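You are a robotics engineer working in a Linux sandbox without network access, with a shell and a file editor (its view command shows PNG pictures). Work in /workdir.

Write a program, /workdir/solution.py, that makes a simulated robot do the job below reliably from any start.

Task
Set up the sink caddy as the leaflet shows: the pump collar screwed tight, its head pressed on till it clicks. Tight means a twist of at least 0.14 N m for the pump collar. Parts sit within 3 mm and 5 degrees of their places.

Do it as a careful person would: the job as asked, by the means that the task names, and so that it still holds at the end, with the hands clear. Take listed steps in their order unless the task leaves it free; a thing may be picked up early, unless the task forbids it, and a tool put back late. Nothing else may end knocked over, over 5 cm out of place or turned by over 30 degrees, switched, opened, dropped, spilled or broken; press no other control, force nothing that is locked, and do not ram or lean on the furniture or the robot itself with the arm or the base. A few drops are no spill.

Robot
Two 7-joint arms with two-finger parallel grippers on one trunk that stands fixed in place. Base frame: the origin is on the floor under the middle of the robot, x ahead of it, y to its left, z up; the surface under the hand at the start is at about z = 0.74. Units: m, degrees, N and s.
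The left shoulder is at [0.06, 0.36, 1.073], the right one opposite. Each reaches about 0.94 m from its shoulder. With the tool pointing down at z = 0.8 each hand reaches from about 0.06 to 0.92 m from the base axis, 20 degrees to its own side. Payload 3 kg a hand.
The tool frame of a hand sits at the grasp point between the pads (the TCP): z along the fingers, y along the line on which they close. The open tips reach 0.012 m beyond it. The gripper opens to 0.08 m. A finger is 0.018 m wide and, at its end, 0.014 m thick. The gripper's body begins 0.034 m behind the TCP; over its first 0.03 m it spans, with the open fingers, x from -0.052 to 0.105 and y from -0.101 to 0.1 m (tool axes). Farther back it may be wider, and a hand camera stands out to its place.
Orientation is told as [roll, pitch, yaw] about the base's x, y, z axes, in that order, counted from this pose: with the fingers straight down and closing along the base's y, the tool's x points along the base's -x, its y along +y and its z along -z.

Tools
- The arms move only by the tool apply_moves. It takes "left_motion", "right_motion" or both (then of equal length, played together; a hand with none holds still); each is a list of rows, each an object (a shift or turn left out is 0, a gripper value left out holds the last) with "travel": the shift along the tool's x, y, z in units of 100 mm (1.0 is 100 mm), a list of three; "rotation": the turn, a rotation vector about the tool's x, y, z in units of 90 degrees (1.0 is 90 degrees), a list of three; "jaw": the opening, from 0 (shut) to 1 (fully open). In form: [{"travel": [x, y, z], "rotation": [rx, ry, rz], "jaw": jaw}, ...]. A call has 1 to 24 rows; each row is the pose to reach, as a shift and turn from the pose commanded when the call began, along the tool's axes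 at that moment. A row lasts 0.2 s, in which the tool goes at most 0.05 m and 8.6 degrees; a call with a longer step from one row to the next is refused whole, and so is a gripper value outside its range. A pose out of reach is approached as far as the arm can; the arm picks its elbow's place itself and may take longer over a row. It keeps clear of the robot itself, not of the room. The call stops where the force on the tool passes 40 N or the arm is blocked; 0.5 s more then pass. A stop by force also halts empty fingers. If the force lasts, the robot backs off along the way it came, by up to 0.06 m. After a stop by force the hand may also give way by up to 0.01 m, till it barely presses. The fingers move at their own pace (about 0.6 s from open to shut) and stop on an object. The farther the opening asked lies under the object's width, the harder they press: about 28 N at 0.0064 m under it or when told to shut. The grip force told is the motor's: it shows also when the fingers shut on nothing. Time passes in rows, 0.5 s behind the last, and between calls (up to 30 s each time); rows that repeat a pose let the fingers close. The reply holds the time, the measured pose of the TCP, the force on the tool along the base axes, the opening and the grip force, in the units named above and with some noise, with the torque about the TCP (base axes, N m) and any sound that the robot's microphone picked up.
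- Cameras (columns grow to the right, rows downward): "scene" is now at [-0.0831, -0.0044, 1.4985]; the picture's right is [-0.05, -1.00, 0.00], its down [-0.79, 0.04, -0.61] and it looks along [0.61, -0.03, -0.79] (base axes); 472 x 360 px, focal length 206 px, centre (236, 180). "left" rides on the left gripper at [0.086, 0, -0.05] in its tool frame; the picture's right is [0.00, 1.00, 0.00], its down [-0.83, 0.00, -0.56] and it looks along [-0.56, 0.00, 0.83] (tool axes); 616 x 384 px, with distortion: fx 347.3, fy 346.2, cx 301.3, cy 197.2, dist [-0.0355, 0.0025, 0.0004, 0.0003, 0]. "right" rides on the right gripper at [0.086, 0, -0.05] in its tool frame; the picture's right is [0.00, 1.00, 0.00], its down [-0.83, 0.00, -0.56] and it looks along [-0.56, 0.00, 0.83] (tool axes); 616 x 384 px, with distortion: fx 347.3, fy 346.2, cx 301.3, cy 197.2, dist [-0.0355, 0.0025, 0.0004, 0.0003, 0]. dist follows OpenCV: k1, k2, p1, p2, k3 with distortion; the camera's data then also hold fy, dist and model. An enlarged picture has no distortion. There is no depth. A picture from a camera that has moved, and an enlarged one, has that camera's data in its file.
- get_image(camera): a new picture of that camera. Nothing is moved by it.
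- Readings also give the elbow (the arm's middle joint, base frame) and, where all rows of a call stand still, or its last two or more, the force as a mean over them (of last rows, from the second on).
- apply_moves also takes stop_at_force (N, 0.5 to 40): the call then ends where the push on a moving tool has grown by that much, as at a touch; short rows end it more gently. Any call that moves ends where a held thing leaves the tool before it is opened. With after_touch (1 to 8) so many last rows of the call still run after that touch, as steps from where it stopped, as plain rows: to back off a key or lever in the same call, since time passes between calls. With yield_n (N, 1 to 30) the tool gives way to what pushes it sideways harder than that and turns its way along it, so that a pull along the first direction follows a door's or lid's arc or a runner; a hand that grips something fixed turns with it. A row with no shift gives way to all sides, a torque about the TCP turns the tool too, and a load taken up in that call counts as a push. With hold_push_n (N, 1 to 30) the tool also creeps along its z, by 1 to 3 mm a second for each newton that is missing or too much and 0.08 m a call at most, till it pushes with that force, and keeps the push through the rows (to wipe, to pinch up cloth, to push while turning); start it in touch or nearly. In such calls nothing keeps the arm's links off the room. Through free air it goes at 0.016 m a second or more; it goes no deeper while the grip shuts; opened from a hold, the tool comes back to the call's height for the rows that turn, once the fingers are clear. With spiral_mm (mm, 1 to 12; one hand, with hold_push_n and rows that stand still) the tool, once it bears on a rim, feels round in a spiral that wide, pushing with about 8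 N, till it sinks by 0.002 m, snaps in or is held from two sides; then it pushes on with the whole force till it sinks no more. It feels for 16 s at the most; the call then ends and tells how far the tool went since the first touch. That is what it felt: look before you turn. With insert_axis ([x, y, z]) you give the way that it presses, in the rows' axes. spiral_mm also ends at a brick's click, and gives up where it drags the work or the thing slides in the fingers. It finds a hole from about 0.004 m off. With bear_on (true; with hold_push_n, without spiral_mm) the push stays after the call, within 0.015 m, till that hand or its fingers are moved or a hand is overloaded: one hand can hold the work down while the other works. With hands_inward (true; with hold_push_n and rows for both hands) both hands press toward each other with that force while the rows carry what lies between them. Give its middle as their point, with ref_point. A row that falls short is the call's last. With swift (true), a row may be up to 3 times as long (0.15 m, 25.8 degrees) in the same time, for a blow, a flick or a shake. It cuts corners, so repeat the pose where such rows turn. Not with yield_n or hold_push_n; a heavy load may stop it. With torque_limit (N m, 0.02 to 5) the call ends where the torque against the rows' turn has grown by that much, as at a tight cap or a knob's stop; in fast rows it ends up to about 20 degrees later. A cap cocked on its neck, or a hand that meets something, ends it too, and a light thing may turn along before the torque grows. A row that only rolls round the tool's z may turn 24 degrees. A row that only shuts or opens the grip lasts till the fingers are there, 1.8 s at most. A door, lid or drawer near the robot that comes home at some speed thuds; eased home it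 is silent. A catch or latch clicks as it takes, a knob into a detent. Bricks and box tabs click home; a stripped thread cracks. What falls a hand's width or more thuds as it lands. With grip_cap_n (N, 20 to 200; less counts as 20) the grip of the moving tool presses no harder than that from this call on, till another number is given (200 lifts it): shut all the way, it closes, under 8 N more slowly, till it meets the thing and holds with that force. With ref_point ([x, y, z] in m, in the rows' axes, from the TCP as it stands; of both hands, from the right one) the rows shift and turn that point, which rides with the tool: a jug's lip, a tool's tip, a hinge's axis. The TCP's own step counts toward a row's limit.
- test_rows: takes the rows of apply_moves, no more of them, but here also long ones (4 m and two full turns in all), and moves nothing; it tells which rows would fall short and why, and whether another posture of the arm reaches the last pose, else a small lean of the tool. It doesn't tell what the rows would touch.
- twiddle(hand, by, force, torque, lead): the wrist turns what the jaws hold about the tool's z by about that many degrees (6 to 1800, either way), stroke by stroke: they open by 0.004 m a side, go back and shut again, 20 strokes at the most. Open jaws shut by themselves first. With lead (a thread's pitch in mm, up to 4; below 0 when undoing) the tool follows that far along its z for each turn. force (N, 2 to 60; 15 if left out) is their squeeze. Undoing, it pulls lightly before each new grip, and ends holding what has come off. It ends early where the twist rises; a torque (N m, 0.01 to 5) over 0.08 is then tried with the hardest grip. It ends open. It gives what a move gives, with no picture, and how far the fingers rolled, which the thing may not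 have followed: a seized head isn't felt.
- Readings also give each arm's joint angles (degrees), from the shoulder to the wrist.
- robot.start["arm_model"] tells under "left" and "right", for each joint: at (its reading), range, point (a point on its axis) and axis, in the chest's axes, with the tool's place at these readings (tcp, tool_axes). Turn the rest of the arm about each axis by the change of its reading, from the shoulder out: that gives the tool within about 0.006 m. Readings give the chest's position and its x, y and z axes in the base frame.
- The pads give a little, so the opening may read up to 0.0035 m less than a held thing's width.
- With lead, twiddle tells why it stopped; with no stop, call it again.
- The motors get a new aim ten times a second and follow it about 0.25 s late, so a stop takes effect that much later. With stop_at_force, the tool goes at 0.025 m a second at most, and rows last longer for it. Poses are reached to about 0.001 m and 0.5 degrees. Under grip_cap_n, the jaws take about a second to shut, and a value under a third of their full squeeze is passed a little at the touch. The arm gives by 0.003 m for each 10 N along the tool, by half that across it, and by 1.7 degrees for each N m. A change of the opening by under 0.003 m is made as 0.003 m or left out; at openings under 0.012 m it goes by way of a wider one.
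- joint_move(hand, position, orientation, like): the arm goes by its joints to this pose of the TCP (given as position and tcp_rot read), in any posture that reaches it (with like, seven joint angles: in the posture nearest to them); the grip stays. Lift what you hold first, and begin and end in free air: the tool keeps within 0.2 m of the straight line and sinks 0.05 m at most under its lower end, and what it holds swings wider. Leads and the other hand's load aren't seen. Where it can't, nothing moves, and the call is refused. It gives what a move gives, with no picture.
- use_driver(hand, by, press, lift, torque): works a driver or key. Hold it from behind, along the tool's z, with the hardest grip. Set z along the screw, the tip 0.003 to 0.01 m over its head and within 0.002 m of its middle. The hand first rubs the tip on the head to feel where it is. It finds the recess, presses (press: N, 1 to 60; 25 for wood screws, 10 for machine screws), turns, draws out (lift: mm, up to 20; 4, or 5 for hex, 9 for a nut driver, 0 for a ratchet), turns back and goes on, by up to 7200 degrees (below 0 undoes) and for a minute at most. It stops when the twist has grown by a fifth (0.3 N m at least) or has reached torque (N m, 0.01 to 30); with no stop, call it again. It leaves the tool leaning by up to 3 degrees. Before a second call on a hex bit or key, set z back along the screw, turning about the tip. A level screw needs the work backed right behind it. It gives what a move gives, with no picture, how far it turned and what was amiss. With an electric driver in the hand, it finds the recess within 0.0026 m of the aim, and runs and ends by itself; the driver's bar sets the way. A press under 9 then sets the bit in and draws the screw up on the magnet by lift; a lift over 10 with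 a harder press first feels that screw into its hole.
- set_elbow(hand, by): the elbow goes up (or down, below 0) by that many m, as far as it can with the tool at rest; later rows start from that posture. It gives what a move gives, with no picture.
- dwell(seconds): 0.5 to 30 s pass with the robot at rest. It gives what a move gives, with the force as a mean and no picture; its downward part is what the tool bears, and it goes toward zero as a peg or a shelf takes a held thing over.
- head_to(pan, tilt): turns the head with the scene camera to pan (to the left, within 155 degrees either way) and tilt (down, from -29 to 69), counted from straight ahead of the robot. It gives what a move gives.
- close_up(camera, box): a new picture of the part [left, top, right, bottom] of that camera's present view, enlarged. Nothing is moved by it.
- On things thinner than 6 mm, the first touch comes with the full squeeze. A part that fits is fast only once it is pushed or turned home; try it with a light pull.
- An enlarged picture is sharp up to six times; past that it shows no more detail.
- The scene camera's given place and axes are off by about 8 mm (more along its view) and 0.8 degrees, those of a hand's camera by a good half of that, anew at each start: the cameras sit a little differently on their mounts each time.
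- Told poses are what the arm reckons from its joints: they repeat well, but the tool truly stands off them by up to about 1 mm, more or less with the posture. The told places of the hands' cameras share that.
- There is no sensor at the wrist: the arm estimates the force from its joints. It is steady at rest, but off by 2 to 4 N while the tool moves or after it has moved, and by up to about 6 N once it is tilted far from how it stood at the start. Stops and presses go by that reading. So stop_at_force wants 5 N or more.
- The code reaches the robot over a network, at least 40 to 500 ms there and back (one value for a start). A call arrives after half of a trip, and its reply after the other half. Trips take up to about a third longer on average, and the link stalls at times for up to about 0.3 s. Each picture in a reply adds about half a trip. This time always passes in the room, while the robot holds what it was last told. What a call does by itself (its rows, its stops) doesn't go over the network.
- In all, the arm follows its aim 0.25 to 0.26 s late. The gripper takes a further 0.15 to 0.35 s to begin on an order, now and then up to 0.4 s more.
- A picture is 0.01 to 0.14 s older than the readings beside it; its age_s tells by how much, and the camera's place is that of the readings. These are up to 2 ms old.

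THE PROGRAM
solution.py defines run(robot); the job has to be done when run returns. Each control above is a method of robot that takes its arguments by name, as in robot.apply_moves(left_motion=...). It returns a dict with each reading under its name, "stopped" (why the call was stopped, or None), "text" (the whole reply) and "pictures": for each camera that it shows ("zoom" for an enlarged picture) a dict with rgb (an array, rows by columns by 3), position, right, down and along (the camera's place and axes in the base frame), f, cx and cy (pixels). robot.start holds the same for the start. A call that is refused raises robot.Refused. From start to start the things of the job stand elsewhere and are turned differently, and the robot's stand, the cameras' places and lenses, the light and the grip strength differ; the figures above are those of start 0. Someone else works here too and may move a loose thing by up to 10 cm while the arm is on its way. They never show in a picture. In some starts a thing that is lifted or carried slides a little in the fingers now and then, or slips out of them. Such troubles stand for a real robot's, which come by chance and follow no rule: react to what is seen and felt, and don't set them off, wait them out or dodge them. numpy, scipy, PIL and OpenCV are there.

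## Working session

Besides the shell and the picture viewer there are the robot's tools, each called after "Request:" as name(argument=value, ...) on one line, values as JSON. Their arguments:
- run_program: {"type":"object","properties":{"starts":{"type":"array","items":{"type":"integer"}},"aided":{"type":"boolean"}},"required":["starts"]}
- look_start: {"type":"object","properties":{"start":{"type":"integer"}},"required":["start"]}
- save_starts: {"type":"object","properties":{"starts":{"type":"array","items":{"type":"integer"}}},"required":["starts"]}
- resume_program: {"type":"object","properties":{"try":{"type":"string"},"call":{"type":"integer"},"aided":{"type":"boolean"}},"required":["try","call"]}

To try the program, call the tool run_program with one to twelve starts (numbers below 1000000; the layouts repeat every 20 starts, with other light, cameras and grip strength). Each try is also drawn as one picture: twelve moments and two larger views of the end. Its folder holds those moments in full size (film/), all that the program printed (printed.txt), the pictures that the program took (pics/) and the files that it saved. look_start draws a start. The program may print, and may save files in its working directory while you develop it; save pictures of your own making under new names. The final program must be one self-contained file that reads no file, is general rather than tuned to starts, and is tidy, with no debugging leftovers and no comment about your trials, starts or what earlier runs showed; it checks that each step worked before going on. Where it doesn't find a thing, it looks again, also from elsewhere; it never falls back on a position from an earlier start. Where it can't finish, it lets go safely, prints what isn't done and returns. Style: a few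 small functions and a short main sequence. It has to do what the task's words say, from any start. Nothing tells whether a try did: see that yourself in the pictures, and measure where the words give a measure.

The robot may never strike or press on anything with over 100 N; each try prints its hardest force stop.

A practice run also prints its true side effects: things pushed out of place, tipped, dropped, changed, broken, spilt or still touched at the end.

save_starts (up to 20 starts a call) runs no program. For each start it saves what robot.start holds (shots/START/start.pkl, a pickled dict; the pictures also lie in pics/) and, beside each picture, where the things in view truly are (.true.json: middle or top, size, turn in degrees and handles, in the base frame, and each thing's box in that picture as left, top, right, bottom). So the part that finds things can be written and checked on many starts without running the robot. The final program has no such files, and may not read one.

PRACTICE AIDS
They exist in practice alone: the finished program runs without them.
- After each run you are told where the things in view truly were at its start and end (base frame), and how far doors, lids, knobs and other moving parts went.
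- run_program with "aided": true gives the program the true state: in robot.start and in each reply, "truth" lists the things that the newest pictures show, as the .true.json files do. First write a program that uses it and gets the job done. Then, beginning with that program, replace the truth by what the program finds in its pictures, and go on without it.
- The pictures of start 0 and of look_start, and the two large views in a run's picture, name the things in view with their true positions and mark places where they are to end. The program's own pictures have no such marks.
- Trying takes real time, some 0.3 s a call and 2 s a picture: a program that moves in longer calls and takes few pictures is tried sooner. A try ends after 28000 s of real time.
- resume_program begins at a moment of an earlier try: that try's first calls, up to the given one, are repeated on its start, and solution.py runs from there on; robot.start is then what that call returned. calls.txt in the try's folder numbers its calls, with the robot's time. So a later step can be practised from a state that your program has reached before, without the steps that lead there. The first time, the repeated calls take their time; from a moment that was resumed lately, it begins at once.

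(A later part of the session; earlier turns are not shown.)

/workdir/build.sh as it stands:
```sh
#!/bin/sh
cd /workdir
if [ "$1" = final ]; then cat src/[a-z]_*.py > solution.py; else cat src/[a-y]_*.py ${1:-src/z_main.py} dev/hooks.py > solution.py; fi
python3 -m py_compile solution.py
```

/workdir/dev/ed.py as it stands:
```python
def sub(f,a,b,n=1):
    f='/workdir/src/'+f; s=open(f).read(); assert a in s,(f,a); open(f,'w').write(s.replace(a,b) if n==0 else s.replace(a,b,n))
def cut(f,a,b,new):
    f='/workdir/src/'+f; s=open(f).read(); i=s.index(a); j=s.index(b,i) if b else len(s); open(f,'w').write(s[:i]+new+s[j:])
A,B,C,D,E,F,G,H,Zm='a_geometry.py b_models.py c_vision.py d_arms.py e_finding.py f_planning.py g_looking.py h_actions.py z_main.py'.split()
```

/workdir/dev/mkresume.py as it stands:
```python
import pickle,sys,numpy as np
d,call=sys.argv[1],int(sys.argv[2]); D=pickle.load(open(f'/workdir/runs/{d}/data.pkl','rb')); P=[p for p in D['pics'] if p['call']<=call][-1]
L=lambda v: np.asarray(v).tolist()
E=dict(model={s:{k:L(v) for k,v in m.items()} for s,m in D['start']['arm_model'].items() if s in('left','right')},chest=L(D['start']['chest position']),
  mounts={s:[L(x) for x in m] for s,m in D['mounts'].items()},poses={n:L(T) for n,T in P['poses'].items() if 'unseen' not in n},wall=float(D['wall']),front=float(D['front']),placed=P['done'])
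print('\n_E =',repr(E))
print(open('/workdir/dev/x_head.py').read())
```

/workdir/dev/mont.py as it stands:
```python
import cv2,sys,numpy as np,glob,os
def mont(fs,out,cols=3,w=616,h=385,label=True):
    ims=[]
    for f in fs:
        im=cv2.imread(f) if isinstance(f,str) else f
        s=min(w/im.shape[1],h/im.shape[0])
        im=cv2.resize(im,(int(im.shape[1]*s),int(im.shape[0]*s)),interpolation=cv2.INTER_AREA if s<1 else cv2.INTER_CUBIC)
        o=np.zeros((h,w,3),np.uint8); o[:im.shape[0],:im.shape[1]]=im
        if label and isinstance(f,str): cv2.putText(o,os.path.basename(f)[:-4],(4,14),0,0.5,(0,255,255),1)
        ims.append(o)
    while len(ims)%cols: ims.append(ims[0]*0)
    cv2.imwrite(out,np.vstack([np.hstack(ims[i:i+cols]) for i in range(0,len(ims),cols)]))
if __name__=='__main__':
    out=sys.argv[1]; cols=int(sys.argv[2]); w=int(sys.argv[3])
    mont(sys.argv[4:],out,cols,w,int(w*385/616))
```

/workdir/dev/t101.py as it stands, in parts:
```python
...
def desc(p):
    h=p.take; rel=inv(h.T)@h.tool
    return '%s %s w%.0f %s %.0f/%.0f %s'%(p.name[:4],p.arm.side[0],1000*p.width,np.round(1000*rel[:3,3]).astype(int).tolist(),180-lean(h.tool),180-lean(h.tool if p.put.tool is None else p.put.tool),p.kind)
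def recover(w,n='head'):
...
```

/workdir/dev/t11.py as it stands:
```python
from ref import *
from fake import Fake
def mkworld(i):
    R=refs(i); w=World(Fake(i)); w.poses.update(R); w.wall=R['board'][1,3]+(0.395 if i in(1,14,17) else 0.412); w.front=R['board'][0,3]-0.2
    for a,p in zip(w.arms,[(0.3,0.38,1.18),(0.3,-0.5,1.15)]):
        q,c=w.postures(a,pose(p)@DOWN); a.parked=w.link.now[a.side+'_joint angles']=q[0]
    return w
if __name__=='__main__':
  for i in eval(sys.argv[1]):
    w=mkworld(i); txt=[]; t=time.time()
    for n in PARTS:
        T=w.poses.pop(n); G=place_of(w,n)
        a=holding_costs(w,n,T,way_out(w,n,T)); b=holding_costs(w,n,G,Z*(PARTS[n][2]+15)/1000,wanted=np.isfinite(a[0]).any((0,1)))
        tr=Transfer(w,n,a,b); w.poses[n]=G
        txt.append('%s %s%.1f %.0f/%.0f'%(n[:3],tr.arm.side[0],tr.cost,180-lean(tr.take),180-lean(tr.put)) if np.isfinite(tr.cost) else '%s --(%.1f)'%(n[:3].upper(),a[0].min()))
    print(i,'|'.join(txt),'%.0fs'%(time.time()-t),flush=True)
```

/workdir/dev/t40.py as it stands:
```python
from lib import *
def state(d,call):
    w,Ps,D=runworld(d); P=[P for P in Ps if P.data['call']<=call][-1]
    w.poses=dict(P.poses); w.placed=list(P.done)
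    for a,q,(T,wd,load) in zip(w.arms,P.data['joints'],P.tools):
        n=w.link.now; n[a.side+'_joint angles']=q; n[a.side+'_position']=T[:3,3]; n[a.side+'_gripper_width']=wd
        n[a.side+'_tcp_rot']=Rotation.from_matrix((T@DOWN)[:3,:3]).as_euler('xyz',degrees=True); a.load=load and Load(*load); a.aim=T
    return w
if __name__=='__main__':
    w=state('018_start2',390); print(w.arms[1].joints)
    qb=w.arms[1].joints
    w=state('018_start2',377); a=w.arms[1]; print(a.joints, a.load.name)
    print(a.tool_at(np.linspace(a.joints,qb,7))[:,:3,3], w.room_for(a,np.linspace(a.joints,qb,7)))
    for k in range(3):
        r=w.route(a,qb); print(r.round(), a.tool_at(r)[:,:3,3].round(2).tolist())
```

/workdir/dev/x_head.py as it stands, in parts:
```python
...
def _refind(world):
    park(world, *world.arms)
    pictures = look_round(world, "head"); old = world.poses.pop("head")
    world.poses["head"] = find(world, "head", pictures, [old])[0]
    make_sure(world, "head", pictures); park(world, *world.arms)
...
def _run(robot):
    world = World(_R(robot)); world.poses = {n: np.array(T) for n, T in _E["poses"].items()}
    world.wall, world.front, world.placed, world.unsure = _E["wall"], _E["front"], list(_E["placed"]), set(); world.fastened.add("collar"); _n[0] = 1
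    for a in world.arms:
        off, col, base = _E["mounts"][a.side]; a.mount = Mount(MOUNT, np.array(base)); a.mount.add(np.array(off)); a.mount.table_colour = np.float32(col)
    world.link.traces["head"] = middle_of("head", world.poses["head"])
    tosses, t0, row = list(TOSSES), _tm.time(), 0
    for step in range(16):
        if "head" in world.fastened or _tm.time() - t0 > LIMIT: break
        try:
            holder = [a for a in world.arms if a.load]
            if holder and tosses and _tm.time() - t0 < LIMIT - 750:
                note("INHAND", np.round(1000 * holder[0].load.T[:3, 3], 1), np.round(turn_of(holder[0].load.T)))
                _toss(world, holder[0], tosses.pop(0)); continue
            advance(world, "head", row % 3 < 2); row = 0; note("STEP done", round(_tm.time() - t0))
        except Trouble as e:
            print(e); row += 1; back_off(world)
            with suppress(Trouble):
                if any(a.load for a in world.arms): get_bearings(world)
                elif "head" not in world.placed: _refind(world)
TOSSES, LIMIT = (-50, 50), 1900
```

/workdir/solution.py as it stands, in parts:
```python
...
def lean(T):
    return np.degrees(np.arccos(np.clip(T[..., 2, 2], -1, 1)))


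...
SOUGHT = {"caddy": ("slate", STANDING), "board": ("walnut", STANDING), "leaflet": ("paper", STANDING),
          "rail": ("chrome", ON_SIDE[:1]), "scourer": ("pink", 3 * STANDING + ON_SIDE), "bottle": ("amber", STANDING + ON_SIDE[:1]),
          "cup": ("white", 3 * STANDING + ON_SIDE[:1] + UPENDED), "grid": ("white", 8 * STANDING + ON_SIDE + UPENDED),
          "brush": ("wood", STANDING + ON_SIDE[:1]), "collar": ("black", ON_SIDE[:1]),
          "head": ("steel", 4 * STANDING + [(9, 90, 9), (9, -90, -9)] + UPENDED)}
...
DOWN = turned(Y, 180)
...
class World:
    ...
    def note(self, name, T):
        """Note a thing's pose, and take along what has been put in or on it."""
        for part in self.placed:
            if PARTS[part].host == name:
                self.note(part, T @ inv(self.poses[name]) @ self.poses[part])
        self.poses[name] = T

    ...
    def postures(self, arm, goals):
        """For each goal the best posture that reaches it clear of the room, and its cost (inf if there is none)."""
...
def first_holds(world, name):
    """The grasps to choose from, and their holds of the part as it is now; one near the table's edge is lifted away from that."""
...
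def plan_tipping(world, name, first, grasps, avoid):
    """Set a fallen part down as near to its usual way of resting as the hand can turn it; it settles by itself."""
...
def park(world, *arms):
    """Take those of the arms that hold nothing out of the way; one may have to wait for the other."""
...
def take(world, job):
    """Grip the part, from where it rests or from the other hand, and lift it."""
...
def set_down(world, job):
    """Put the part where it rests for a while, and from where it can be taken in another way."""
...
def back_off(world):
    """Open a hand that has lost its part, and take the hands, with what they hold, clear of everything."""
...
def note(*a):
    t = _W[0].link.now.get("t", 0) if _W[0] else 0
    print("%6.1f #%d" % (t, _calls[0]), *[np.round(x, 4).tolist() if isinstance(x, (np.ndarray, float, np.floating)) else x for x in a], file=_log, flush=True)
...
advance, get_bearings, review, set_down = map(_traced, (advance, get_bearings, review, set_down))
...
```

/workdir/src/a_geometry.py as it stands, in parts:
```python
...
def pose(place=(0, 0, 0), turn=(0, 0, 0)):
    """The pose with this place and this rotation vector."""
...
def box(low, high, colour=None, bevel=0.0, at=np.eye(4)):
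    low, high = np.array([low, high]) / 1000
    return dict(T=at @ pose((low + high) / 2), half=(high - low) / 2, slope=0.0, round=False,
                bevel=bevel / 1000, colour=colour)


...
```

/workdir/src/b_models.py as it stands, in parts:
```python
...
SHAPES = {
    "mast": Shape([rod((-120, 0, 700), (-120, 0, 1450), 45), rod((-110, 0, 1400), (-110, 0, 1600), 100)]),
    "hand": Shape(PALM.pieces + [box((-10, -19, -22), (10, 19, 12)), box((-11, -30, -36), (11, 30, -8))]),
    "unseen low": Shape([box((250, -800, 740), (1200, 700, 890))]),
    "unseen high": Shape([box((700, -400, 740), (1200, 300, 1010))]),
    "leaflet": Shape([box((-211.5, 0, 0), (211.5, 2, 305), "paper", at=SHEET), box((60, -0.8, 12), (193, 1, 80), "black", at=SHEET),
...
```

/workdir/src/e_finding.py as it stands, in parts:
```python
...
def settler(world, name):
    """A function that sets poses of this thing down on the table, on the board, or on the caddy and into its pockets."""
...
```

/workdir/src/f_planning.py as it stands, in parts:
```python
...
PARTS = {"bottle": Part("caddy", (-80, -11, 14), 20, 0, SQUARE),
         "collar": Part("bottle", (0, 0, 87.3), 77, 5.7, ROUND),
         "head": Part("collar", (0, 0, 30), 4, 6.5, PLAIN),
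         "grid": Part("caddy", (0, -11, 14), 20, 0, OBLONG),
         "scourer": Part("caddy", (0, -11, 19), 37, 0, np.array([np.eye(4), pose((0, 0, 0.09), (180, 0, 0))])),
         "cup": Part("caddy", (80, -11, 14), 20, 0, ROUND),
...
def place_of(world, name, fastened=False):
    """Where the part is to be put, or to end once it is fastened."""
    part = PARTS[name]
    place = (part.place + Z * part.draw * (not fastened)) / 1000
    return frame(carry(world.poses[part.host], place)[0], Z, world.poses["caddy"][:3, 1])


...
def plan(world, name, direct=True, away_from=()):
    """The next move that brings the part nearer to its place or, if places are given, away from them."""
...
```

```bash
cd /workdir; cp bak/solution_final12.py solution.py; ls -ld --time-style=full-iso runs/036* | cut -c30-; grep -vE "^ *[0-9.]+ #[0-9]+ +(off|joint)" runs/036_start26/log.txt | cut -c1-170 | head -150
```

```text
 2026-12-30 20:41:16.376141399 +0000 runs/036_start26
 762.5 #0 PLAN head left w 8 tilt 3/90 hand over [0.52, 0.05] 49s
 794.5 #1     apply l 1 jaw  p [0.3, 0.3804, 1.1799] F [-1.9, 0.6, 1.1] w 0.0209 0.0  
 800.9 #6   fit head 1-1 0.69 d [0.4, 0.3, -0.0] [-0.3, 0.4, 0.6] at [0.6668, 0.0998, 0.7502] lean 176.7
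 802.9 #7     apply l 2   p [0.6837, 0.0974, 0.804] F [-0.1, -0.4, 0.8] w 0.0209 0.0  
 805.7 #8     apply l 2  {'stop_at_force': 8} p [0.6807, 0.0949, 0.7549] F [-1.6, 1.4, 1.2] w 0.0209 0.0  
 807.1 #9     apply l 1 jaw  p [0.6805, 0.0955, 0.7547] F [-2.0, 1.4, 1.6] w 0.0069 29.0  
 810.5 #11     apply l 5   p [0.6811, 0.0961, 0.8296] F [-1.6, -0.5, 0.5] w 0.0069 29.1  
 811.8 #14   fit head 2-3 0.81 d [0.1, -0.0, -0.0] [0.8, 2.5, -0.2] at [0.6671, 0.0994, 0.8251] lean 175.0
 834.4 #28   fit head 4-9 0.58 d [-0.2, 0.2, 0.0] [1.3, 0.8, 0.5] at [0.5252, 0.0406, 0.9757] lean 89.2
 834.4 #28   fit head 4-9 0.55 d [0.8, -1.5, -1.3] [-0.1, -0.3, 0.2] at [0.5243, 0.0421, 0.9766] lean 91.5
 834.4 #28   fit head 4-9 0.45 d [0.3, -0.5, 0.1] [-3.1, -1.8, -0.1] at [0.5228, 0.0449, 0.9789] lean 108.8
 850.6 #29     apply r 1 jaw  p [0.6329, 0.0215, 1.1063] F [0.6, 0.7, -2.9] w 0.038 0.1  
 854.4 #33   fit head 11-11 0.77 d [0.2, -0.4, 0.3] [-0.3, -0.2, -0.6] at [0.5254, 0.0402, 0.976] lean 88.8
 856.4 #34     apply r 2   p [0.5482, 0.0007, 1.015] F [1.0, 1.6, -5.0] w 0.038 0.0  
 859.1 #35     apply r 2  {'stop_at_force': 8} p [0.5269, 0.0378, 0.9889] F [0.7, 2.5, -3.5] w 0.038 0.0  
 860.5 #36     apply r 1 jaw  p [0.5269, 0.0376, 0.9891] F [0.5, 2.3, -4.4] w 0.0242 28.7  
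 863.6 #38     apply l 1 jaw  p [0.5229, 0.0448, 0.9616] F [-0.7, -1.9, -3.2] w 0.0209 0.0  
 865.3 #39     apply l 5   p [0.4881, 0.1052, 0.9623] F [-0.1, -2.6, -2.1] w 0.0209 0.2  
 866.5 #40     apply r 2   p [0.5266, 0.038, 1.0092] F [-0.1, 2.4, -5.2] w 0.0242 28.9  
 867.7 #43   fit head 12-13 0.76 d [-0.0, -0.1, -0.5] [-0.8, -0.2, 0.5] at [0.5251, 0.0405, 0.9955] lean 88.0
 873.9 #45 STEP done 195
 873.9 #45 INHAND [-6.8, 0.1, 12.8] [-111.0, 111.0, -29.0]
 873.9 #45 noway no way for the right arm
 884.9 #48   fit head 14-15 0.72 d [0.2, -0.5, -0.5] [-1.1, -0.6, 0.3] at [0.5253, 0.0401, 0.995] lean 86.7
 884.9 #48   fit head 14-15 0.63 d [0.6, -1.2, 1.8] [-0.6, -0.4, 0.3] at [0.5233, 0.0434, 0.9946] lean 69.6
 884.9 #48 SURE caddy
 910.4 #62   fit caddy 16-19 0.59 d [-0.4, 0.2, 0.5] [-0.0, 0.0, -0.1] at [0.5586, -0.1358, 0.7572] lean 0.0
 910.4 #62   fit caddy 16-19 0.59 d [-0.2, -0.3, 0.2] [-0.0, 0.0, -0.3] at [0.5586, -0.1358, 0.7572] lean 0.0
 910.4 #62   fit caddy 16-19 0.40 d [-0.8, -0.6, 0.2] [-0.0, 0.0, 0.3] at [0.5586, -0.1358, 0.7572] lean 0.0
 910.4 #62   fit caddy 16-19 0.59 d [-0.0, -0.0, 0.1] [-0.0, 0.0, -0.0] at [0.5586, -0.1358, 0.7572] lean 0.0
 910.4 #62   find caddy 0.59 [0.5586, -0.1358, 0.7572] lean 0
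 923.1 #64 INHAND [-6.0, 0.2, 12.9] [-112.0, 112.0, -29.0]
 939.1 #67     apply r 4  {'stop_at_force': 8} p [0.4711, -0.3103, 0.7881] F [0.4, 2.6, -5.3] w 0.0237 28.5  
 939.1 #67 TOSS 21.9837
 940.7 #68     apply r 1 jaw  p [0.4711, -0.3103, 0.7882] F [0.1, 2.6, -5.1] w 0.0598 0.0  
 944.7 #70     apply r 5   p [0.4709, -0.3102, 0.8679] F [0.4, 2.4, -3.8] w 0.0598 0.1  
 963.3 #80   fit head 20-22 0.46 d [-0.6, -0.2, 0.1] [-3.0, 0.4, -2.1] at [0.3935, -0.3215, 0.7518] lean 2.4
 963.3 #80   fit head 20-22 0.44 d [0.3, 0.3, 0.0] [-0.0, 0.0, -0.2] at [0.3938, -0.3212, 0.751] lean 0.0
 963.3 #80   fit head 20-22 0.36 d [-1.3, -0.1, 0.2] [-0.2, 0.6, -1.1] at [0.3952, -0.3223, 0.7513] lean 176.5
 963.3 #80   fit head 20-22 0.04 d [0.8, -0.5, 0.0] [0.2, -0.0, 0.6] at [0.4577, -0.3108, 0.7903] lean 22.0
 963.3 #80   fit head 20-22 0.09 d [-2.0, 0.2, 0.1] [-1.2, 0.2, 0.8] at [0.4349, -0.3143, 0.7918] lean 15.6
 963.3 #80   find head 0.44 [0.3938, -0.3212, 0.751] lean 0
 963.3 #80 SURE head
 977.9 #88   fit head 23-26 0.53 d [-0.5, -0.1, -0.0] [0.4, 2.5, -0.1] at [0.3933, -0.3214, 0.751] lean 2.5
 977.9 #88   fit head 23-26 0.52 d [0.7, 0.0, -0.0] [0.0, 0.0, -0.3] at [0.394, -0.3213, 0.751] lean 0.0
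 977.9 #88   fit head 23-26 0.36 d [-0.3, -0.2, -0.0] [-0.6, 1.8, -0.5] at [0.3965, -0.3193, 0.7523] lean 169.4
 977.9 #88   fit head 23-26 0.53 d [-0.6, 0.2, -0.2] [0.0, 1.8, -1.2] at [0.3933, -0.3214, 0.7511] lean 2.7
 977.9 #88   fit head 23-26 0.52 d [0.7, 0.0, -0.0] [0.0, 0.0, -0.4] at [0.394, -0.3213, 0.751] lean 0.0
 977.9 #88   fit head 23-26 0.53 d [-0.7, -0.0, -0.0] [0.3, 2.4, 0.3] at [0.3933, -0.3214, 0.751] lean 2.4
 977.9 #88   fit head 23-26 0.52 d [0.7, 0.0, -0.0] [0.0, 0.0, -0.3] at [0.394, -0.3213, 0.751] lean 0.0
 977.9 #88   fit head 23-26 0.54 d [-0.4, -0.4, 0.0] [-2.1, 2.1, -0.1] at [0.3932, -0.3212, 0.751] lean 3.5
 977.9 #88   fit head 23-26 0.52 d [0.8, -0.1, -0.0] [0.0, 0.0, -1.0] at [0.394, -0.3213, 0.751] lean 0.0
 977.9 #88   find head 0.52 [0.394, -0.3213, 0.751] lean 0
 977.9 #88   fit head 23-26 0.43 d [-0.7, -0.3, -0.6] [-2.6, 0.5, -0.9] at [0.393, -0.3198, 0.7509] lean 13.7
 977.9 #88   fit head 23-26 0.39 d [-0.1, 0.1, -0.6] [-1.3, -1.1, -0.8] at [0.3924, -0.32, 0.7547] lean 23.3
 989.6 #89 PLAN head left w 25 tilt 0/0 insert  16s
1006.7 #90     apply l 1 jaw  p [0.3, 0.3798, 1.18] F [-1.7, 0.1, 2.0] w 0.038 0.1  
1013.9 #95   fit head 28-28 0.74 d [0.7, 0.2, 0.1] [0.3, -1.0, 0.5] at [0.3947, -0.3211, 0.7511] lean 1.0
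1015.9 #96     apply l 2   p [0.406, -0.3176, 0.8048] F [-1.7, -0.1, 1.7] w 0.038 0.0  
1018.8 #97     apply l 2  {'stop_at_force': 8} p [0.4072, -0.3176, 0.7547] F [-2.2, 0.7, 1.4] w 0.038 0.0  
1020.9 #98     apply l 1 jaw  p [0.4072, -0.3187, 0.7542] F [-2.1, 0.6, 2.0] w 0.0248 28.7  
1024.4 #100     apply l 5   p [0.4565, -0.2984, 0.8079] F [-2.7, 0.9, 1.0] w 0.0248 28.9  
1025.7 #103   fit head 29-30 0.72 d [1.0, 0.0, -0.2] [1.0, -3.5, 0.4] at [0.4449, -0.3009, 0.8042] lean 4.6
1025.7 #103   fit head 29-30 0.53 d [-0.2, -0.2, 0.3] [0.0, 0.8, 0.2] at [0.4517, -0.2993, 0.7978] lean 13.8
1040.3 #113   fit caddy 31-34 0.79 d [1.0, 0.5, -0.5] [-0.0, 0.0, -0.0] at [0.5596, -0.1353, 0.7567] lean 0.0
1040.3 #113   fit collar 31-34 0.67 d [0.4, 0.6, -0.5] [0.1, 0.0, 0.0] at [0.5734, -0.0561, 0.8255] lean 0.7
1040.3 #113   fit head 31-34 0.67 d [-1.5, 0.4, 0.6] [0.9, 3.7, 0.4] at [0.5604, -0.0521, 0.9373] lean 0.1
1040.3 #113   fit caddy 31-34 0.80 d [1.0, 0.6, -0.4] [-0.0, 0.0, -0.0] at [0.5596, -0.1353, 0.7568] lean 0.0
1040.3 #113   fit collar 31-34 0.68 d [0.4, 0.6, -0.5] [0.1, 0.0, 0.0] at [0.5734, -0.0561, 0.8256] lean 0.7
1040.3 #113   fit head 31-34 0.65 d [-1.7, 0.5, -0.3] [0.0, 0.4, 0.3] at [0.562, -0.0525, 0.9378] lean 0.2
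1049.0 #114     apply l 2  {'stop_at_force': 10} p [0.5733, -0.0558, 0.8989] F [-1.5, 1.0, 2.5] w 0.0246 28.2  
1058.4 #125   fit caddy 35-40 0.72 d [-0.2, -0.1, -0.1] [-0.0, -0.0, 0.0] at [0.5594, -0.1354, 0.7566] lean 0.0
1058.4 #125   fit collar 35-40 0.65 d [-0.2, 0.0, -0.0] [0.3, -0.1, 0.0] at [0.5732, -0.0561, 0.8255] lean 0.4
1058.4 #125   fit head 35-40 0.60 d [-1.1, 0.4, 0.6] [0.9, 2.4, -0.1] at [0.5596, -0.0512, 0.8972] lean 2.8
1058.4 #125   fit caddy 35-40 0.72 d [-0.2, -0.1, -0.1] [-0.0, -0.0, 0.0] at [0.5594, -0.1354, 0.7566] lean 0.0
1058.4 #125   fit collar 35-40 0.65 d [-0.2, 0.1, -0.0] [0.3, -0.1, 0.0] at [0.5732, -0.0561, 0.8255] lean 0.4
1058.4 #125   fit head 35-40 0.60 d [-0.8, 0.3, 0.7] [0.8, 2.1, -0.1] at [0.5596, -0.0512, 0.8972] lean 2.8
1069.3 #127     apply l 2  {'stop_at_force': 6} p [0.5742, -0.0564, 0.8973] F [-1.8, 0.0, 2.2] w 0.0246 28.8  
1071.5 #128     apply l 7  {'stop_at_force': 6} p [0.5745, -0.0565, 0.8911] F [-1.2, -0.3, 1.3] w 0.0246 29.3  the force on the tool changed by as much as was asked 
1071.5 #128 short head 0.2
1073.5 #129     apply l 6  {'hold_push_n': 12} p [0.5749, -0.0566, 0.8899] F [-3.0, 1.2, 10.1] w 0.0246 29.1  
1076.8 #135   fit caddy 41-44 0.75 d [0.3, 0.3, 0.3] [-0.0, -0.0, -0.0] at [0.5598, -0.1351, 0.7569] lean 0.0
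1076.8 #135   fit collar 41-44 0.72 d [1.2, -0.4, 0.3] [0.4, 0.6, -0.0] at [0.5744, -0.0565, 0.8258] lean 0.4
1076.8 #135   fit head 41-44 0.64 d [-0.7, 0.2, 0.1] [-0.1, 0.3, 0.0] at [0.5611, -0.0521, 0.8874] lean 0.1
1076.8 #135   fit caddy 41-44 0.75 d [0.3, 0.3, 0.3] [0.0, 0.0, -0.0] at [0.5598, -0.135, 0.757] lean 0.0
1076.8 #135   fit collar 41-44 0.72 d [1.2, -0.4, 0.3] [0.3, 0.6, -0.0] at [0.5744, -0.0565, 0.8258] lean 0.4
1076.8 #135   fit head 41-44 0.60 d [-0.8, 0.3, -0.3] [0.2, 0.3, -0.1] at [0.5636, -0.0529, 0.8877] lean 1.5
1076.8 #135 home head True [0.0, -1.3, -1.2] [-0.1, -0.1, -0.0]
1084.6 #136     apply l 1 jaw  p [0.5754, -0.057, 0.8899] F [-1.3, 0.0, 2.0] w 0.0377 0.0  
1086.3 #137     apply l 5   p [0.571, -0.0555, 0.9544] F [-1.9, -0.4, 0.9] w 0.0377 0.1  
1100.1 #149   fit head 45-50 0.59 d [-0.4, 0.3, -0.9] [0.4, -3.2, -0.2] at [0.5607, -0.0518, 0.8865] lean 3.1
1100.1 #149   fit caddy 45-50 0.74 d [0.0, -0.0, -0.0] [0.0, 0.0, 0.0] at [0.5598, -0.1351, 0.7569] lean 0.0
1100.1 #149   fit collar 45-50 0.46 d [-0.0, 0.0, 0.0] [-0.0, -0.0, 0.0] at [0.5744, -0.0565, 0.8258] lean 0.4
1100.1 #149   fit head 45-50 0.59 d [-1.6, 0.6, -2.0] [0.4, -3.1, -0.3] at [0.5607, -0.0518, 0.8866] lean 3.1
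1100.1 #149   fit caddy 45-50 0.74 d [0.0, -0.0, -0.0] [0.0, 0.0, -0.0] at [0.5598, -0.1351, 0.7569] lean 0.0
1100.1 #149   fit collar 45-50 0.46 d [-0.0, 0.0, 0.0] [-0.0, -0.0, 0.0] at [0.5744, -0.0565, 0.8258] lean 0.4
1100.1 #149 HOME head True [-0.1, -1.7, -2.0] [2.8, 1.3, -0.3]
1113.8 #152 STEP done 558
1115.7 #153     apply r 1 jaw  p [0.2997, -0.5, 1.1504] F [-0.4, 1.0, -1.0] w 0.0 23.3  
1120.9 #158   fit head 52-52 0.72 d [-0.6, -0.8, -0.0] [0.3, -0.1, -1.2] at [0.5601, -0.0526, 0.8866] lean 3.2
1123.0 #159     apply r 2   p [0.5708, -0.057, 0.9639] F [0.4, -0.5, -0.8] w 0.0 22.9  
1125.7 #160     apply r 2  {'stop_at_force': 8} p [0.5708, -0.0574, 0.9146] F [0.1, -0.9, -2.5] w 0.0 22.6  
1130.9 #161     apply r 24  {'stop_at_force': 28} p [0.5717, -0.0568, 0.9047] F [0.0, -0.7, 0.0] w 0.0 22.9  the force on the tool changed by as much as was asked {'heard
1132.0 #162     apply r 2   p [0.5706, -0.0578, 0.9134] F [0.6, -1.0, -2.4] w 0.0 22.8  
1133.8 #163     apply r 5   p [0.5709, -0.0576, 0.9797] F [0.2, 0.3, -3.2] w 0.0 22.7  
1148.2 #175   fit head 53-58 0.33 d [-0.2, -0.6, 1.2] [-0.1, 0.8, -1.8] at [0.5605, -0.0524, 0.8878] lean 2.3
1148.2 #175   fit caddy 53-58 0.82 d [0.0, -0.0, 0.0] [0.0, -0.0, 0.0] at [0.5598, -0.1351, 0.7569] lean 0.0
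1148.2 #175   fit collar 53-58 0.52 d [-0.0, 0.0, -0.0] [-0.0, -0.0, 0.0] at [0.5744, -0.0565, 0.8258] lean 0.4
1148.2 #175   fit head 53-58 0.63 d [-0.4, 0.5, -0.3] [-1.3, -0.3, 0.1] at [0.5618, -0.0519, 0.8818] lean 1.4
1148.2 #175   fit caddy 53-58 0.82 d [-0.0, -0.0, 0.0] [0.0, -0.0, 0.0] at [0.5598, -0.1351, 0.7569] lean 0.0
1148.2 #175   fit collar 53-58 0.60 d [-0.0, 0.0, -0.0] [-0.0, -0.0, 0.0] at [0.5744, -0.0565, 0.8258] lean 0.4
1148.2 #175 HOME head True [-0.3, -0.5, -0.3] [0.7, -1.2, 0.1]
1164.3 #179 STEP done 618
1164.3 #179 END ['bottle', 'collar', 'head'] {'collar', 'head'} cpu 167 MB 239
```

```bash
cd /workdir/dev; pgrep -af "t10[0-9].py" | cut -c1-80; diff o12.txt o13.txt; wc -l o12.txt o13.txt; cut -c1-260 o14.txt
```

```text
17819 sh -c SRC=/workdir/bak/src12 python3 t104.py > o12.txt 2>&1; SRC=/workdir/
  20 o12.txt
  20 o13.txt
  40 total
8 up [0.62, -0.09, 0.76] head l w8 [0, -26, 6] 15/75 hand over 90 @[0.52, 0.05, 0.99] | head r w25 [0, 0, 14] 45/45 insert c2.3 r8 57s
8 s1 [0.61, -0.06, 0.75] head r w7 [-8, -23, 17] 4/90 hand over 0 @[0.52, 0.05, 0.99] | head l w25 [2, 3, 14] 15/15 insert c3.6 r6 59s
9 up [0.82, 0.13, 0.76] head l w8 [0, -25, 7] 0/90 hand over 90 @[0.52, 0.05, 0.99] | head r w25 [0, 0, 14] 75/15 insert c3.0 r7 46s
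9 s1 [0.81, 0.16, 0.75] head l w7 [-9, -23, 17] 4/90 hand over 0 @[0.54, 0.0, 0.91] | head r w25 [2, 3, 14] 15/15 insert c3.3 r6 38s
10 up [0.42, 0.1, 0.76] head l w8 [0, -32, 7] 0/90 hand over 90 @[0.52, 0.05, 0.99] | head r w25 [0, 0, 14] 45/45 insert c2.0 r12 24s
10 s1 [0.49, 0.09, 0.76] head r w7 [-8, -23, 17] 4/90 hand over 0 @[0.52, 0.05, 0.99] | head l w25 [3, 5, 22] 15/15 insert c3.5 r7 35s
11 up [0.44, -0.11, 0.76] head l w8 [0, -26, 6] 15/75 hand over 90 @[0.52, 0.05, 0.99] | head r w25 [0, 2, 17] 60/30 insert c2.3 r11 52s
11 s1 [0.42, -0.09, 0.75] head l w7 [-8, -23, 17] 4/90 hand over 0 @[0.52, 0.05, 0.99] | head r w25 [2, 3, 14] 15/15 insert c3.6 r5 50s
12 up [0.72, 0.09, 0.76] head r w25 [0, 0, -3] 0/0 set down 180 @[0.49, -0.44, 0.76] | head r w8 [0, -32, 7] 0/90 hand over 90 @[0.52, 0.05, 0.99] | head l w25 [0, 0, 14] 75/15 insert c2.6 r12 113s
12 s1 [0.73, 0.05, 0.75] head l w7 [-8, -23, 17] 4/90 hand over 0 @[0.54, 0.0, 0.91] | head r w25 [2, 3, 14] 15/15 insert c3.4 r6 56s
13 up [0.48, 0.29, 0.76] head l w8 [0, -32, 7] 0/90 hand over 90 @[0.52, 0.05, 0.99] | head r w25 [0, 0, 14] 60/30 insert c2.3 r12 56s
```

```bash
cd /workdir/dev; export OPENBLAS_NUM_THREADS=1; pkill -f t101.py; python3 - <<'E'
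from ed import *
sub(B,'[box((-10, -19, -22), (10, 19, 12)), box((-11, -30, -36), (11, 30, -8))]','[box((-10, -26, -22), (10, 26, 12)), box((-11, -37, -36), (11, 37, -8))]')
E
cat > t105.py <<'E'
from t101 import *
for i in eval(sys.argv[1]):
    w=mkworld(i)
    for n in list(PARTS)[:-1]: w.poses[n]=place_of(w,n,True); w.placed.append(n)
    w.poses.pop('rail'); w.poses['rail']=settler(w,'rail')((pose((0.48,0.15,0.8),(0,0,40*i))@pose(turn=(90,0,0))@pose(-SHAPES['rail'].middle))[None])[0]
    print(i,'rail',recover(w,'rail') if 'picked' in globals() else desc(plan(w,'rail')),flush=True)
E
(timeout 150 python3 t101.py "(8,9,11)" s1 2 > o1.txt 2>&1 &); timeout 150 python3 t105.py "(1,2,8,12)" > o2.txt 2>&1; SRC=/workdir/bak/src12 timeout 100 python3 t105.py "(1,2,8,12)" >> o2.txt 2>&1; sleep 10; cut -c1-240 o1.txt o2.txt
```

```text
8 s1 [0.61, -0.06, 0.75] head r w7 [-8, -23, 17] 4/90 hand over 0 @[0.52, 0.05, 0.99] | head l w25 [2, 3, 14] 15/15 insert c3.6 r6 60s
9 s1 [0.81, 0.16, 0.75] head l w7 [-9, -23, 17] 4/90 hand over 0 @[0.54, 0.0, 0.91] | head r w25 [2, 3, 14] 15/15 insert c3.3 r6 57s
1 rail rail l w8 [-90, 0, 70] 15/75 hand over 0 @[0.45, -0.05, 0.84] | rail r w8 [0, 0, 136] 15/15 insert c0.8 r12 36s
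2 rail rail l w8 [-90, 0, 70] 15/75 hand over 0 @[0.45, -0.05, 0.84] | rail r w8 [0, 0, 136] 15/15 insert c0.8 r12 37s
8 rail rail l w8 [-90, 9, 70] 0/90 hand over 0 @[0.45, 0.15, 0.92] | rail r w8 [0, 0, 136] 0/0 insert c0.7 r12 29s
12 rail rail l w8 [90, 0, 70] 15/75 hand over 0 @[0.45, -0.05, 0.84] | rail r w8 [0, 0, 136] 15/15 insert c1.5 r12 29s
1 rail rail l w8 [-90, 0, 70] 15/75 hand over
2 rail rail l w8 [-90, 0, 70] 15/75 hand over
```

```bash
cd /workdir; python3 dev/mont.py m.png 3 520 runs/036_start26/o002.jpg runs/036_start26/o004.jpg runs/036_start26/o006.jpg runs/036_start26/o008.jpg runs/036_start26/o011.jpg runs/036_start26/o012.jpg
```

```text
(no output)
```

View /workdir/m.png

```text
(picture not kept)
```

```bash
cd /workdir; export OPENBLAS_NUM_THREADS=1; pkill -f "t10[0-9].py"; python3 - <<'E'
s=open('/workdir/dev/x_head.py').read()
s=s.replace('''    for step in range(16):''','''    keep = SOUGHT["head"]; SOUGHT["head"] = ("steel", [(9, 90, 9)]); grasps, first = first_holds(world, "head")
    first.costs[:, ~((np.abs(grasps.tools[:, 1, 1]) > 0.99) & (grasps.widths < 0.03) & (np.abs(grasps.tools[:, 0, 2]) > 0.3))] = np.inf
    job = plan_tipping(world, "head", first, grasps, []); SOUGHT["head"] = keep
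    note("TIP", job.arm.side, 180 - lean(job.take.tool), 180 - lean(job.put.tool), lean(job.put.T), job.put.T[2, :3])
    try: take(world, job); set_down(world, job); park(world, *world.arms)
    except Trouble as e: print(e); back_off(world); _refind(world)
    note("LIES", world.poses["head"][2, :3])
    for step in range(16):''').replace("TOSSES, LIMIT = (-50, 50), 1900","TOSSES, LIMIT = (), 1200")
open('/workdir/dev/x_head.py','w').write(s)
E
cp src/*.py bak/src13/; ./build.sh; python3 dev/mkresume.py 028_start26 344 >> solution.py; python3 -m py_compile solution.py; cd dev; cat > t106.py <<'E'
from t40 import *
w=state('028_start26',344)
for a,p in zip(w.arms,[(0.3,0.38,1.18),(0.3,-0.5,1.15)]): a.parked=w.link.now[a.side+'_joint angles']=w.postures(a,pose(p)@DOWN)[0][0]
w.poses={n:T for n,T in w.poses.items() if 'unseen' not in n}
SOUGHT["head"] = ("steel", [(9, 90, 9)]); grasps, first = first_holds(w, "head")
first.costs[:, ~((np.abs(grasps.tools[:, 1, 1]) > 0.99) & (grasps.widths < 0.03) & (np.abs(grasps.tools[:, 0, 2]) > 0.3))] = np.inf
job = plan_tipping(w, "head", first, grasps, []); print(job.arm.side, 180 - lean(job.take.tool), 180 - lean(job.put.tool), lean(job.put.T), job.put.T[2, :3],job.put.T[:3,3])
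E
timeout 200 python3 t106.py
```

```text
/workdir/src/f_planning.py:201: RuntimeWarning: invalid value encountered in subtract
  strain = 0.02 * (holds.costs.min(1, keepdims=True) - holds.costs.min()) + np.maximum(reach - 0.74, 0) ** 2 * 6
Traceback (most recent call last):
  File "/workdir/dev/t106.py", line 7, in <module>
    job = plan_tipping(w, "head", first, grasps, []); print(job.arm.side, 180 - lean(job.take.tool), 180 - lean(job.put.tool), lean(job.put.T), job.put.T[2, :3],job.put.T[:3,3])
                                                            ^^^^^^^
AttributeError: 'NoneType' object has no attribute 'arm'
```

```bash
cd /workdir; cp bak/solution_final12.py solution.py; export OPENBLAS_NUM_THREADS=1; cd dev; cat > t106.py <<'E'
from t40 import *
w=state('028_start26',344)
for a,p in zip(w.arms,[(0.3,0.38,1.18),(0.3,-0.5,1.15)]): a.parked=w.link.now[a.side+'_joint angles']=w.postures(a,pose(p)@DOWN)[0][0]
w.poses={n:T for n,T in w.poses.items() if 'unseen' not in n}
for step in range(2):
    keep=SOUGHT["head"]; SOUGHT["head"] = ("steel", [(9, 90, 9)]); grasps, first = first_holds(w, "head")
    ok=(np.abs(grasps.tools[:, 1, 1]) > 0.8)&np.isfinite(first.costs.min(0))
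    print(step,sorted({(round(1000*grasps.widths[k]),round(float(grasps.tools[k,1,1]),2),round(np.degrees(np.arccos(grasps.tools[k,2,2])))) for k in np.flatnonzero(ok)}),flush=True)
    SOUGHT["head"]=keep
    w.poses['head']=pose((0.5,-0.42,0.762),(0,0,20))@pose(turn=(180,0,0))
E
timeout 100 python3 t106.py
```

```text
0 [(25, -1.0, 0), (25, -1.0, 15), (25, 1.0, 0), (25, 1.0, 15)]
1 [(25, -1.0, 0), (25, -1.0, 15), (25, -1.0, 30), (25, -1.0, 45), (25, 1.0, 0), (25, 1.0, 15), (25, 1.0, 30), (25, 1.0, 45), (55, -1.0, 0), (55, 1.0, 0)]
```

```bash
cd /workdir; python3 - <<'E'
s=open('/workdir/dev/x_head.py').read()
s=s.replace('''    keep = SOUGHT["head"];''','''    job = plan(world, "head", away_from=[world.poses["head"][:3, 3]]); take(world, job); set_down(world, job); park(world, *world.arms)
    keep = SOUGHT["head"];''')
s=s.replace('''    first.costs[:, ~((np.abs(grasps.tools[:, 1, 1]) > 0.99) & (grasps.widths < 0.03) & (np.abs(grasps.tools[:, 0, 2]) > 0.3))] = np.inf
''','''    ok = (np.abs(grasps.tools[:, 1, 1]) > 0.99) & (grasps.widths < 0.03) & np.isfinite(first.costs.min(0)); slant = np.abs(grasps.tools[:, 0, 2])
    first.costs[:, ~(ok & (slant > min(slant[ok].max() - 0.05, 0.4)))] = np.inf
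''').replace("(), 1200","(), 1400")
open('/workdir/dev/x_head.py','w').write(s)
E
./build.sh; python3 dev/mkresume.py 028_start26 344 >> solution.py; python3 -m py_compile solution.py
```

```text
(no output)
```

Request:
resume_program(try="028_start26", call=344)

```text
start 26: the program ran to its end; ended at 1214 s after 206 calls; force stops 0; side effects: none; picture: runs/037_start26/film.png
truly, at the start (base frame, m): sink caddy middle [0.559, -0.135, 0.757], turned -108.0 degrees; cloth rail middle [0.605, 0.33, 0.822], turned 0.0 degrees; drip grid middle [0.516, 0.512, 0.761], turned 111.0 degrees; pink scourer middle [0.505, 0.345, 0.797], turned -90.0 degrees; brush cup middle [0.402, 0.202, 0.759], turned -156.0 degrees; palm brush middle [0.564, 0.44, 0.79], turned -93.0 degrees; amber bottle middle [0.618, 0.084, 0.801], turned 45.0 degrees; pump collar middle [0.528, 0.058, 0.767], turned -87.0 degrees; pump head middle [0.627, 0.17, 0.763], turned 91.0 degrees; caddy parts board middle [0.535, 0.25, 0.789], turned -90.0 degrees
truly, at the end (base frame, m): sink caddy middle [0.559, -0.135, 0.757], turned -108.0 degrees; cloth rail middle [0.605, 0.33, 0.822], turned 0.0 degrees; drip grid middle [0.516, 0.512, 0.761], turned 111.0 degrees; pink scourer middle [0.505, 0.345, 0.797], turned -90.0 degrees; brush cup middle [0.402, 0.202, 0.759], turned -156.0 degrees; palm brush middle [0.564, 0.44, 0.79], turned -93.0 degrees; amber bottle middle [0.574, -0.055, 0.803], turned 72.0 degrees; pump collar middle [0.574, -0.055, 0.826], turned 42.0 degrees; pump head middle [0.56, -0.051, 0.881], turned -108.0 degrees
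```

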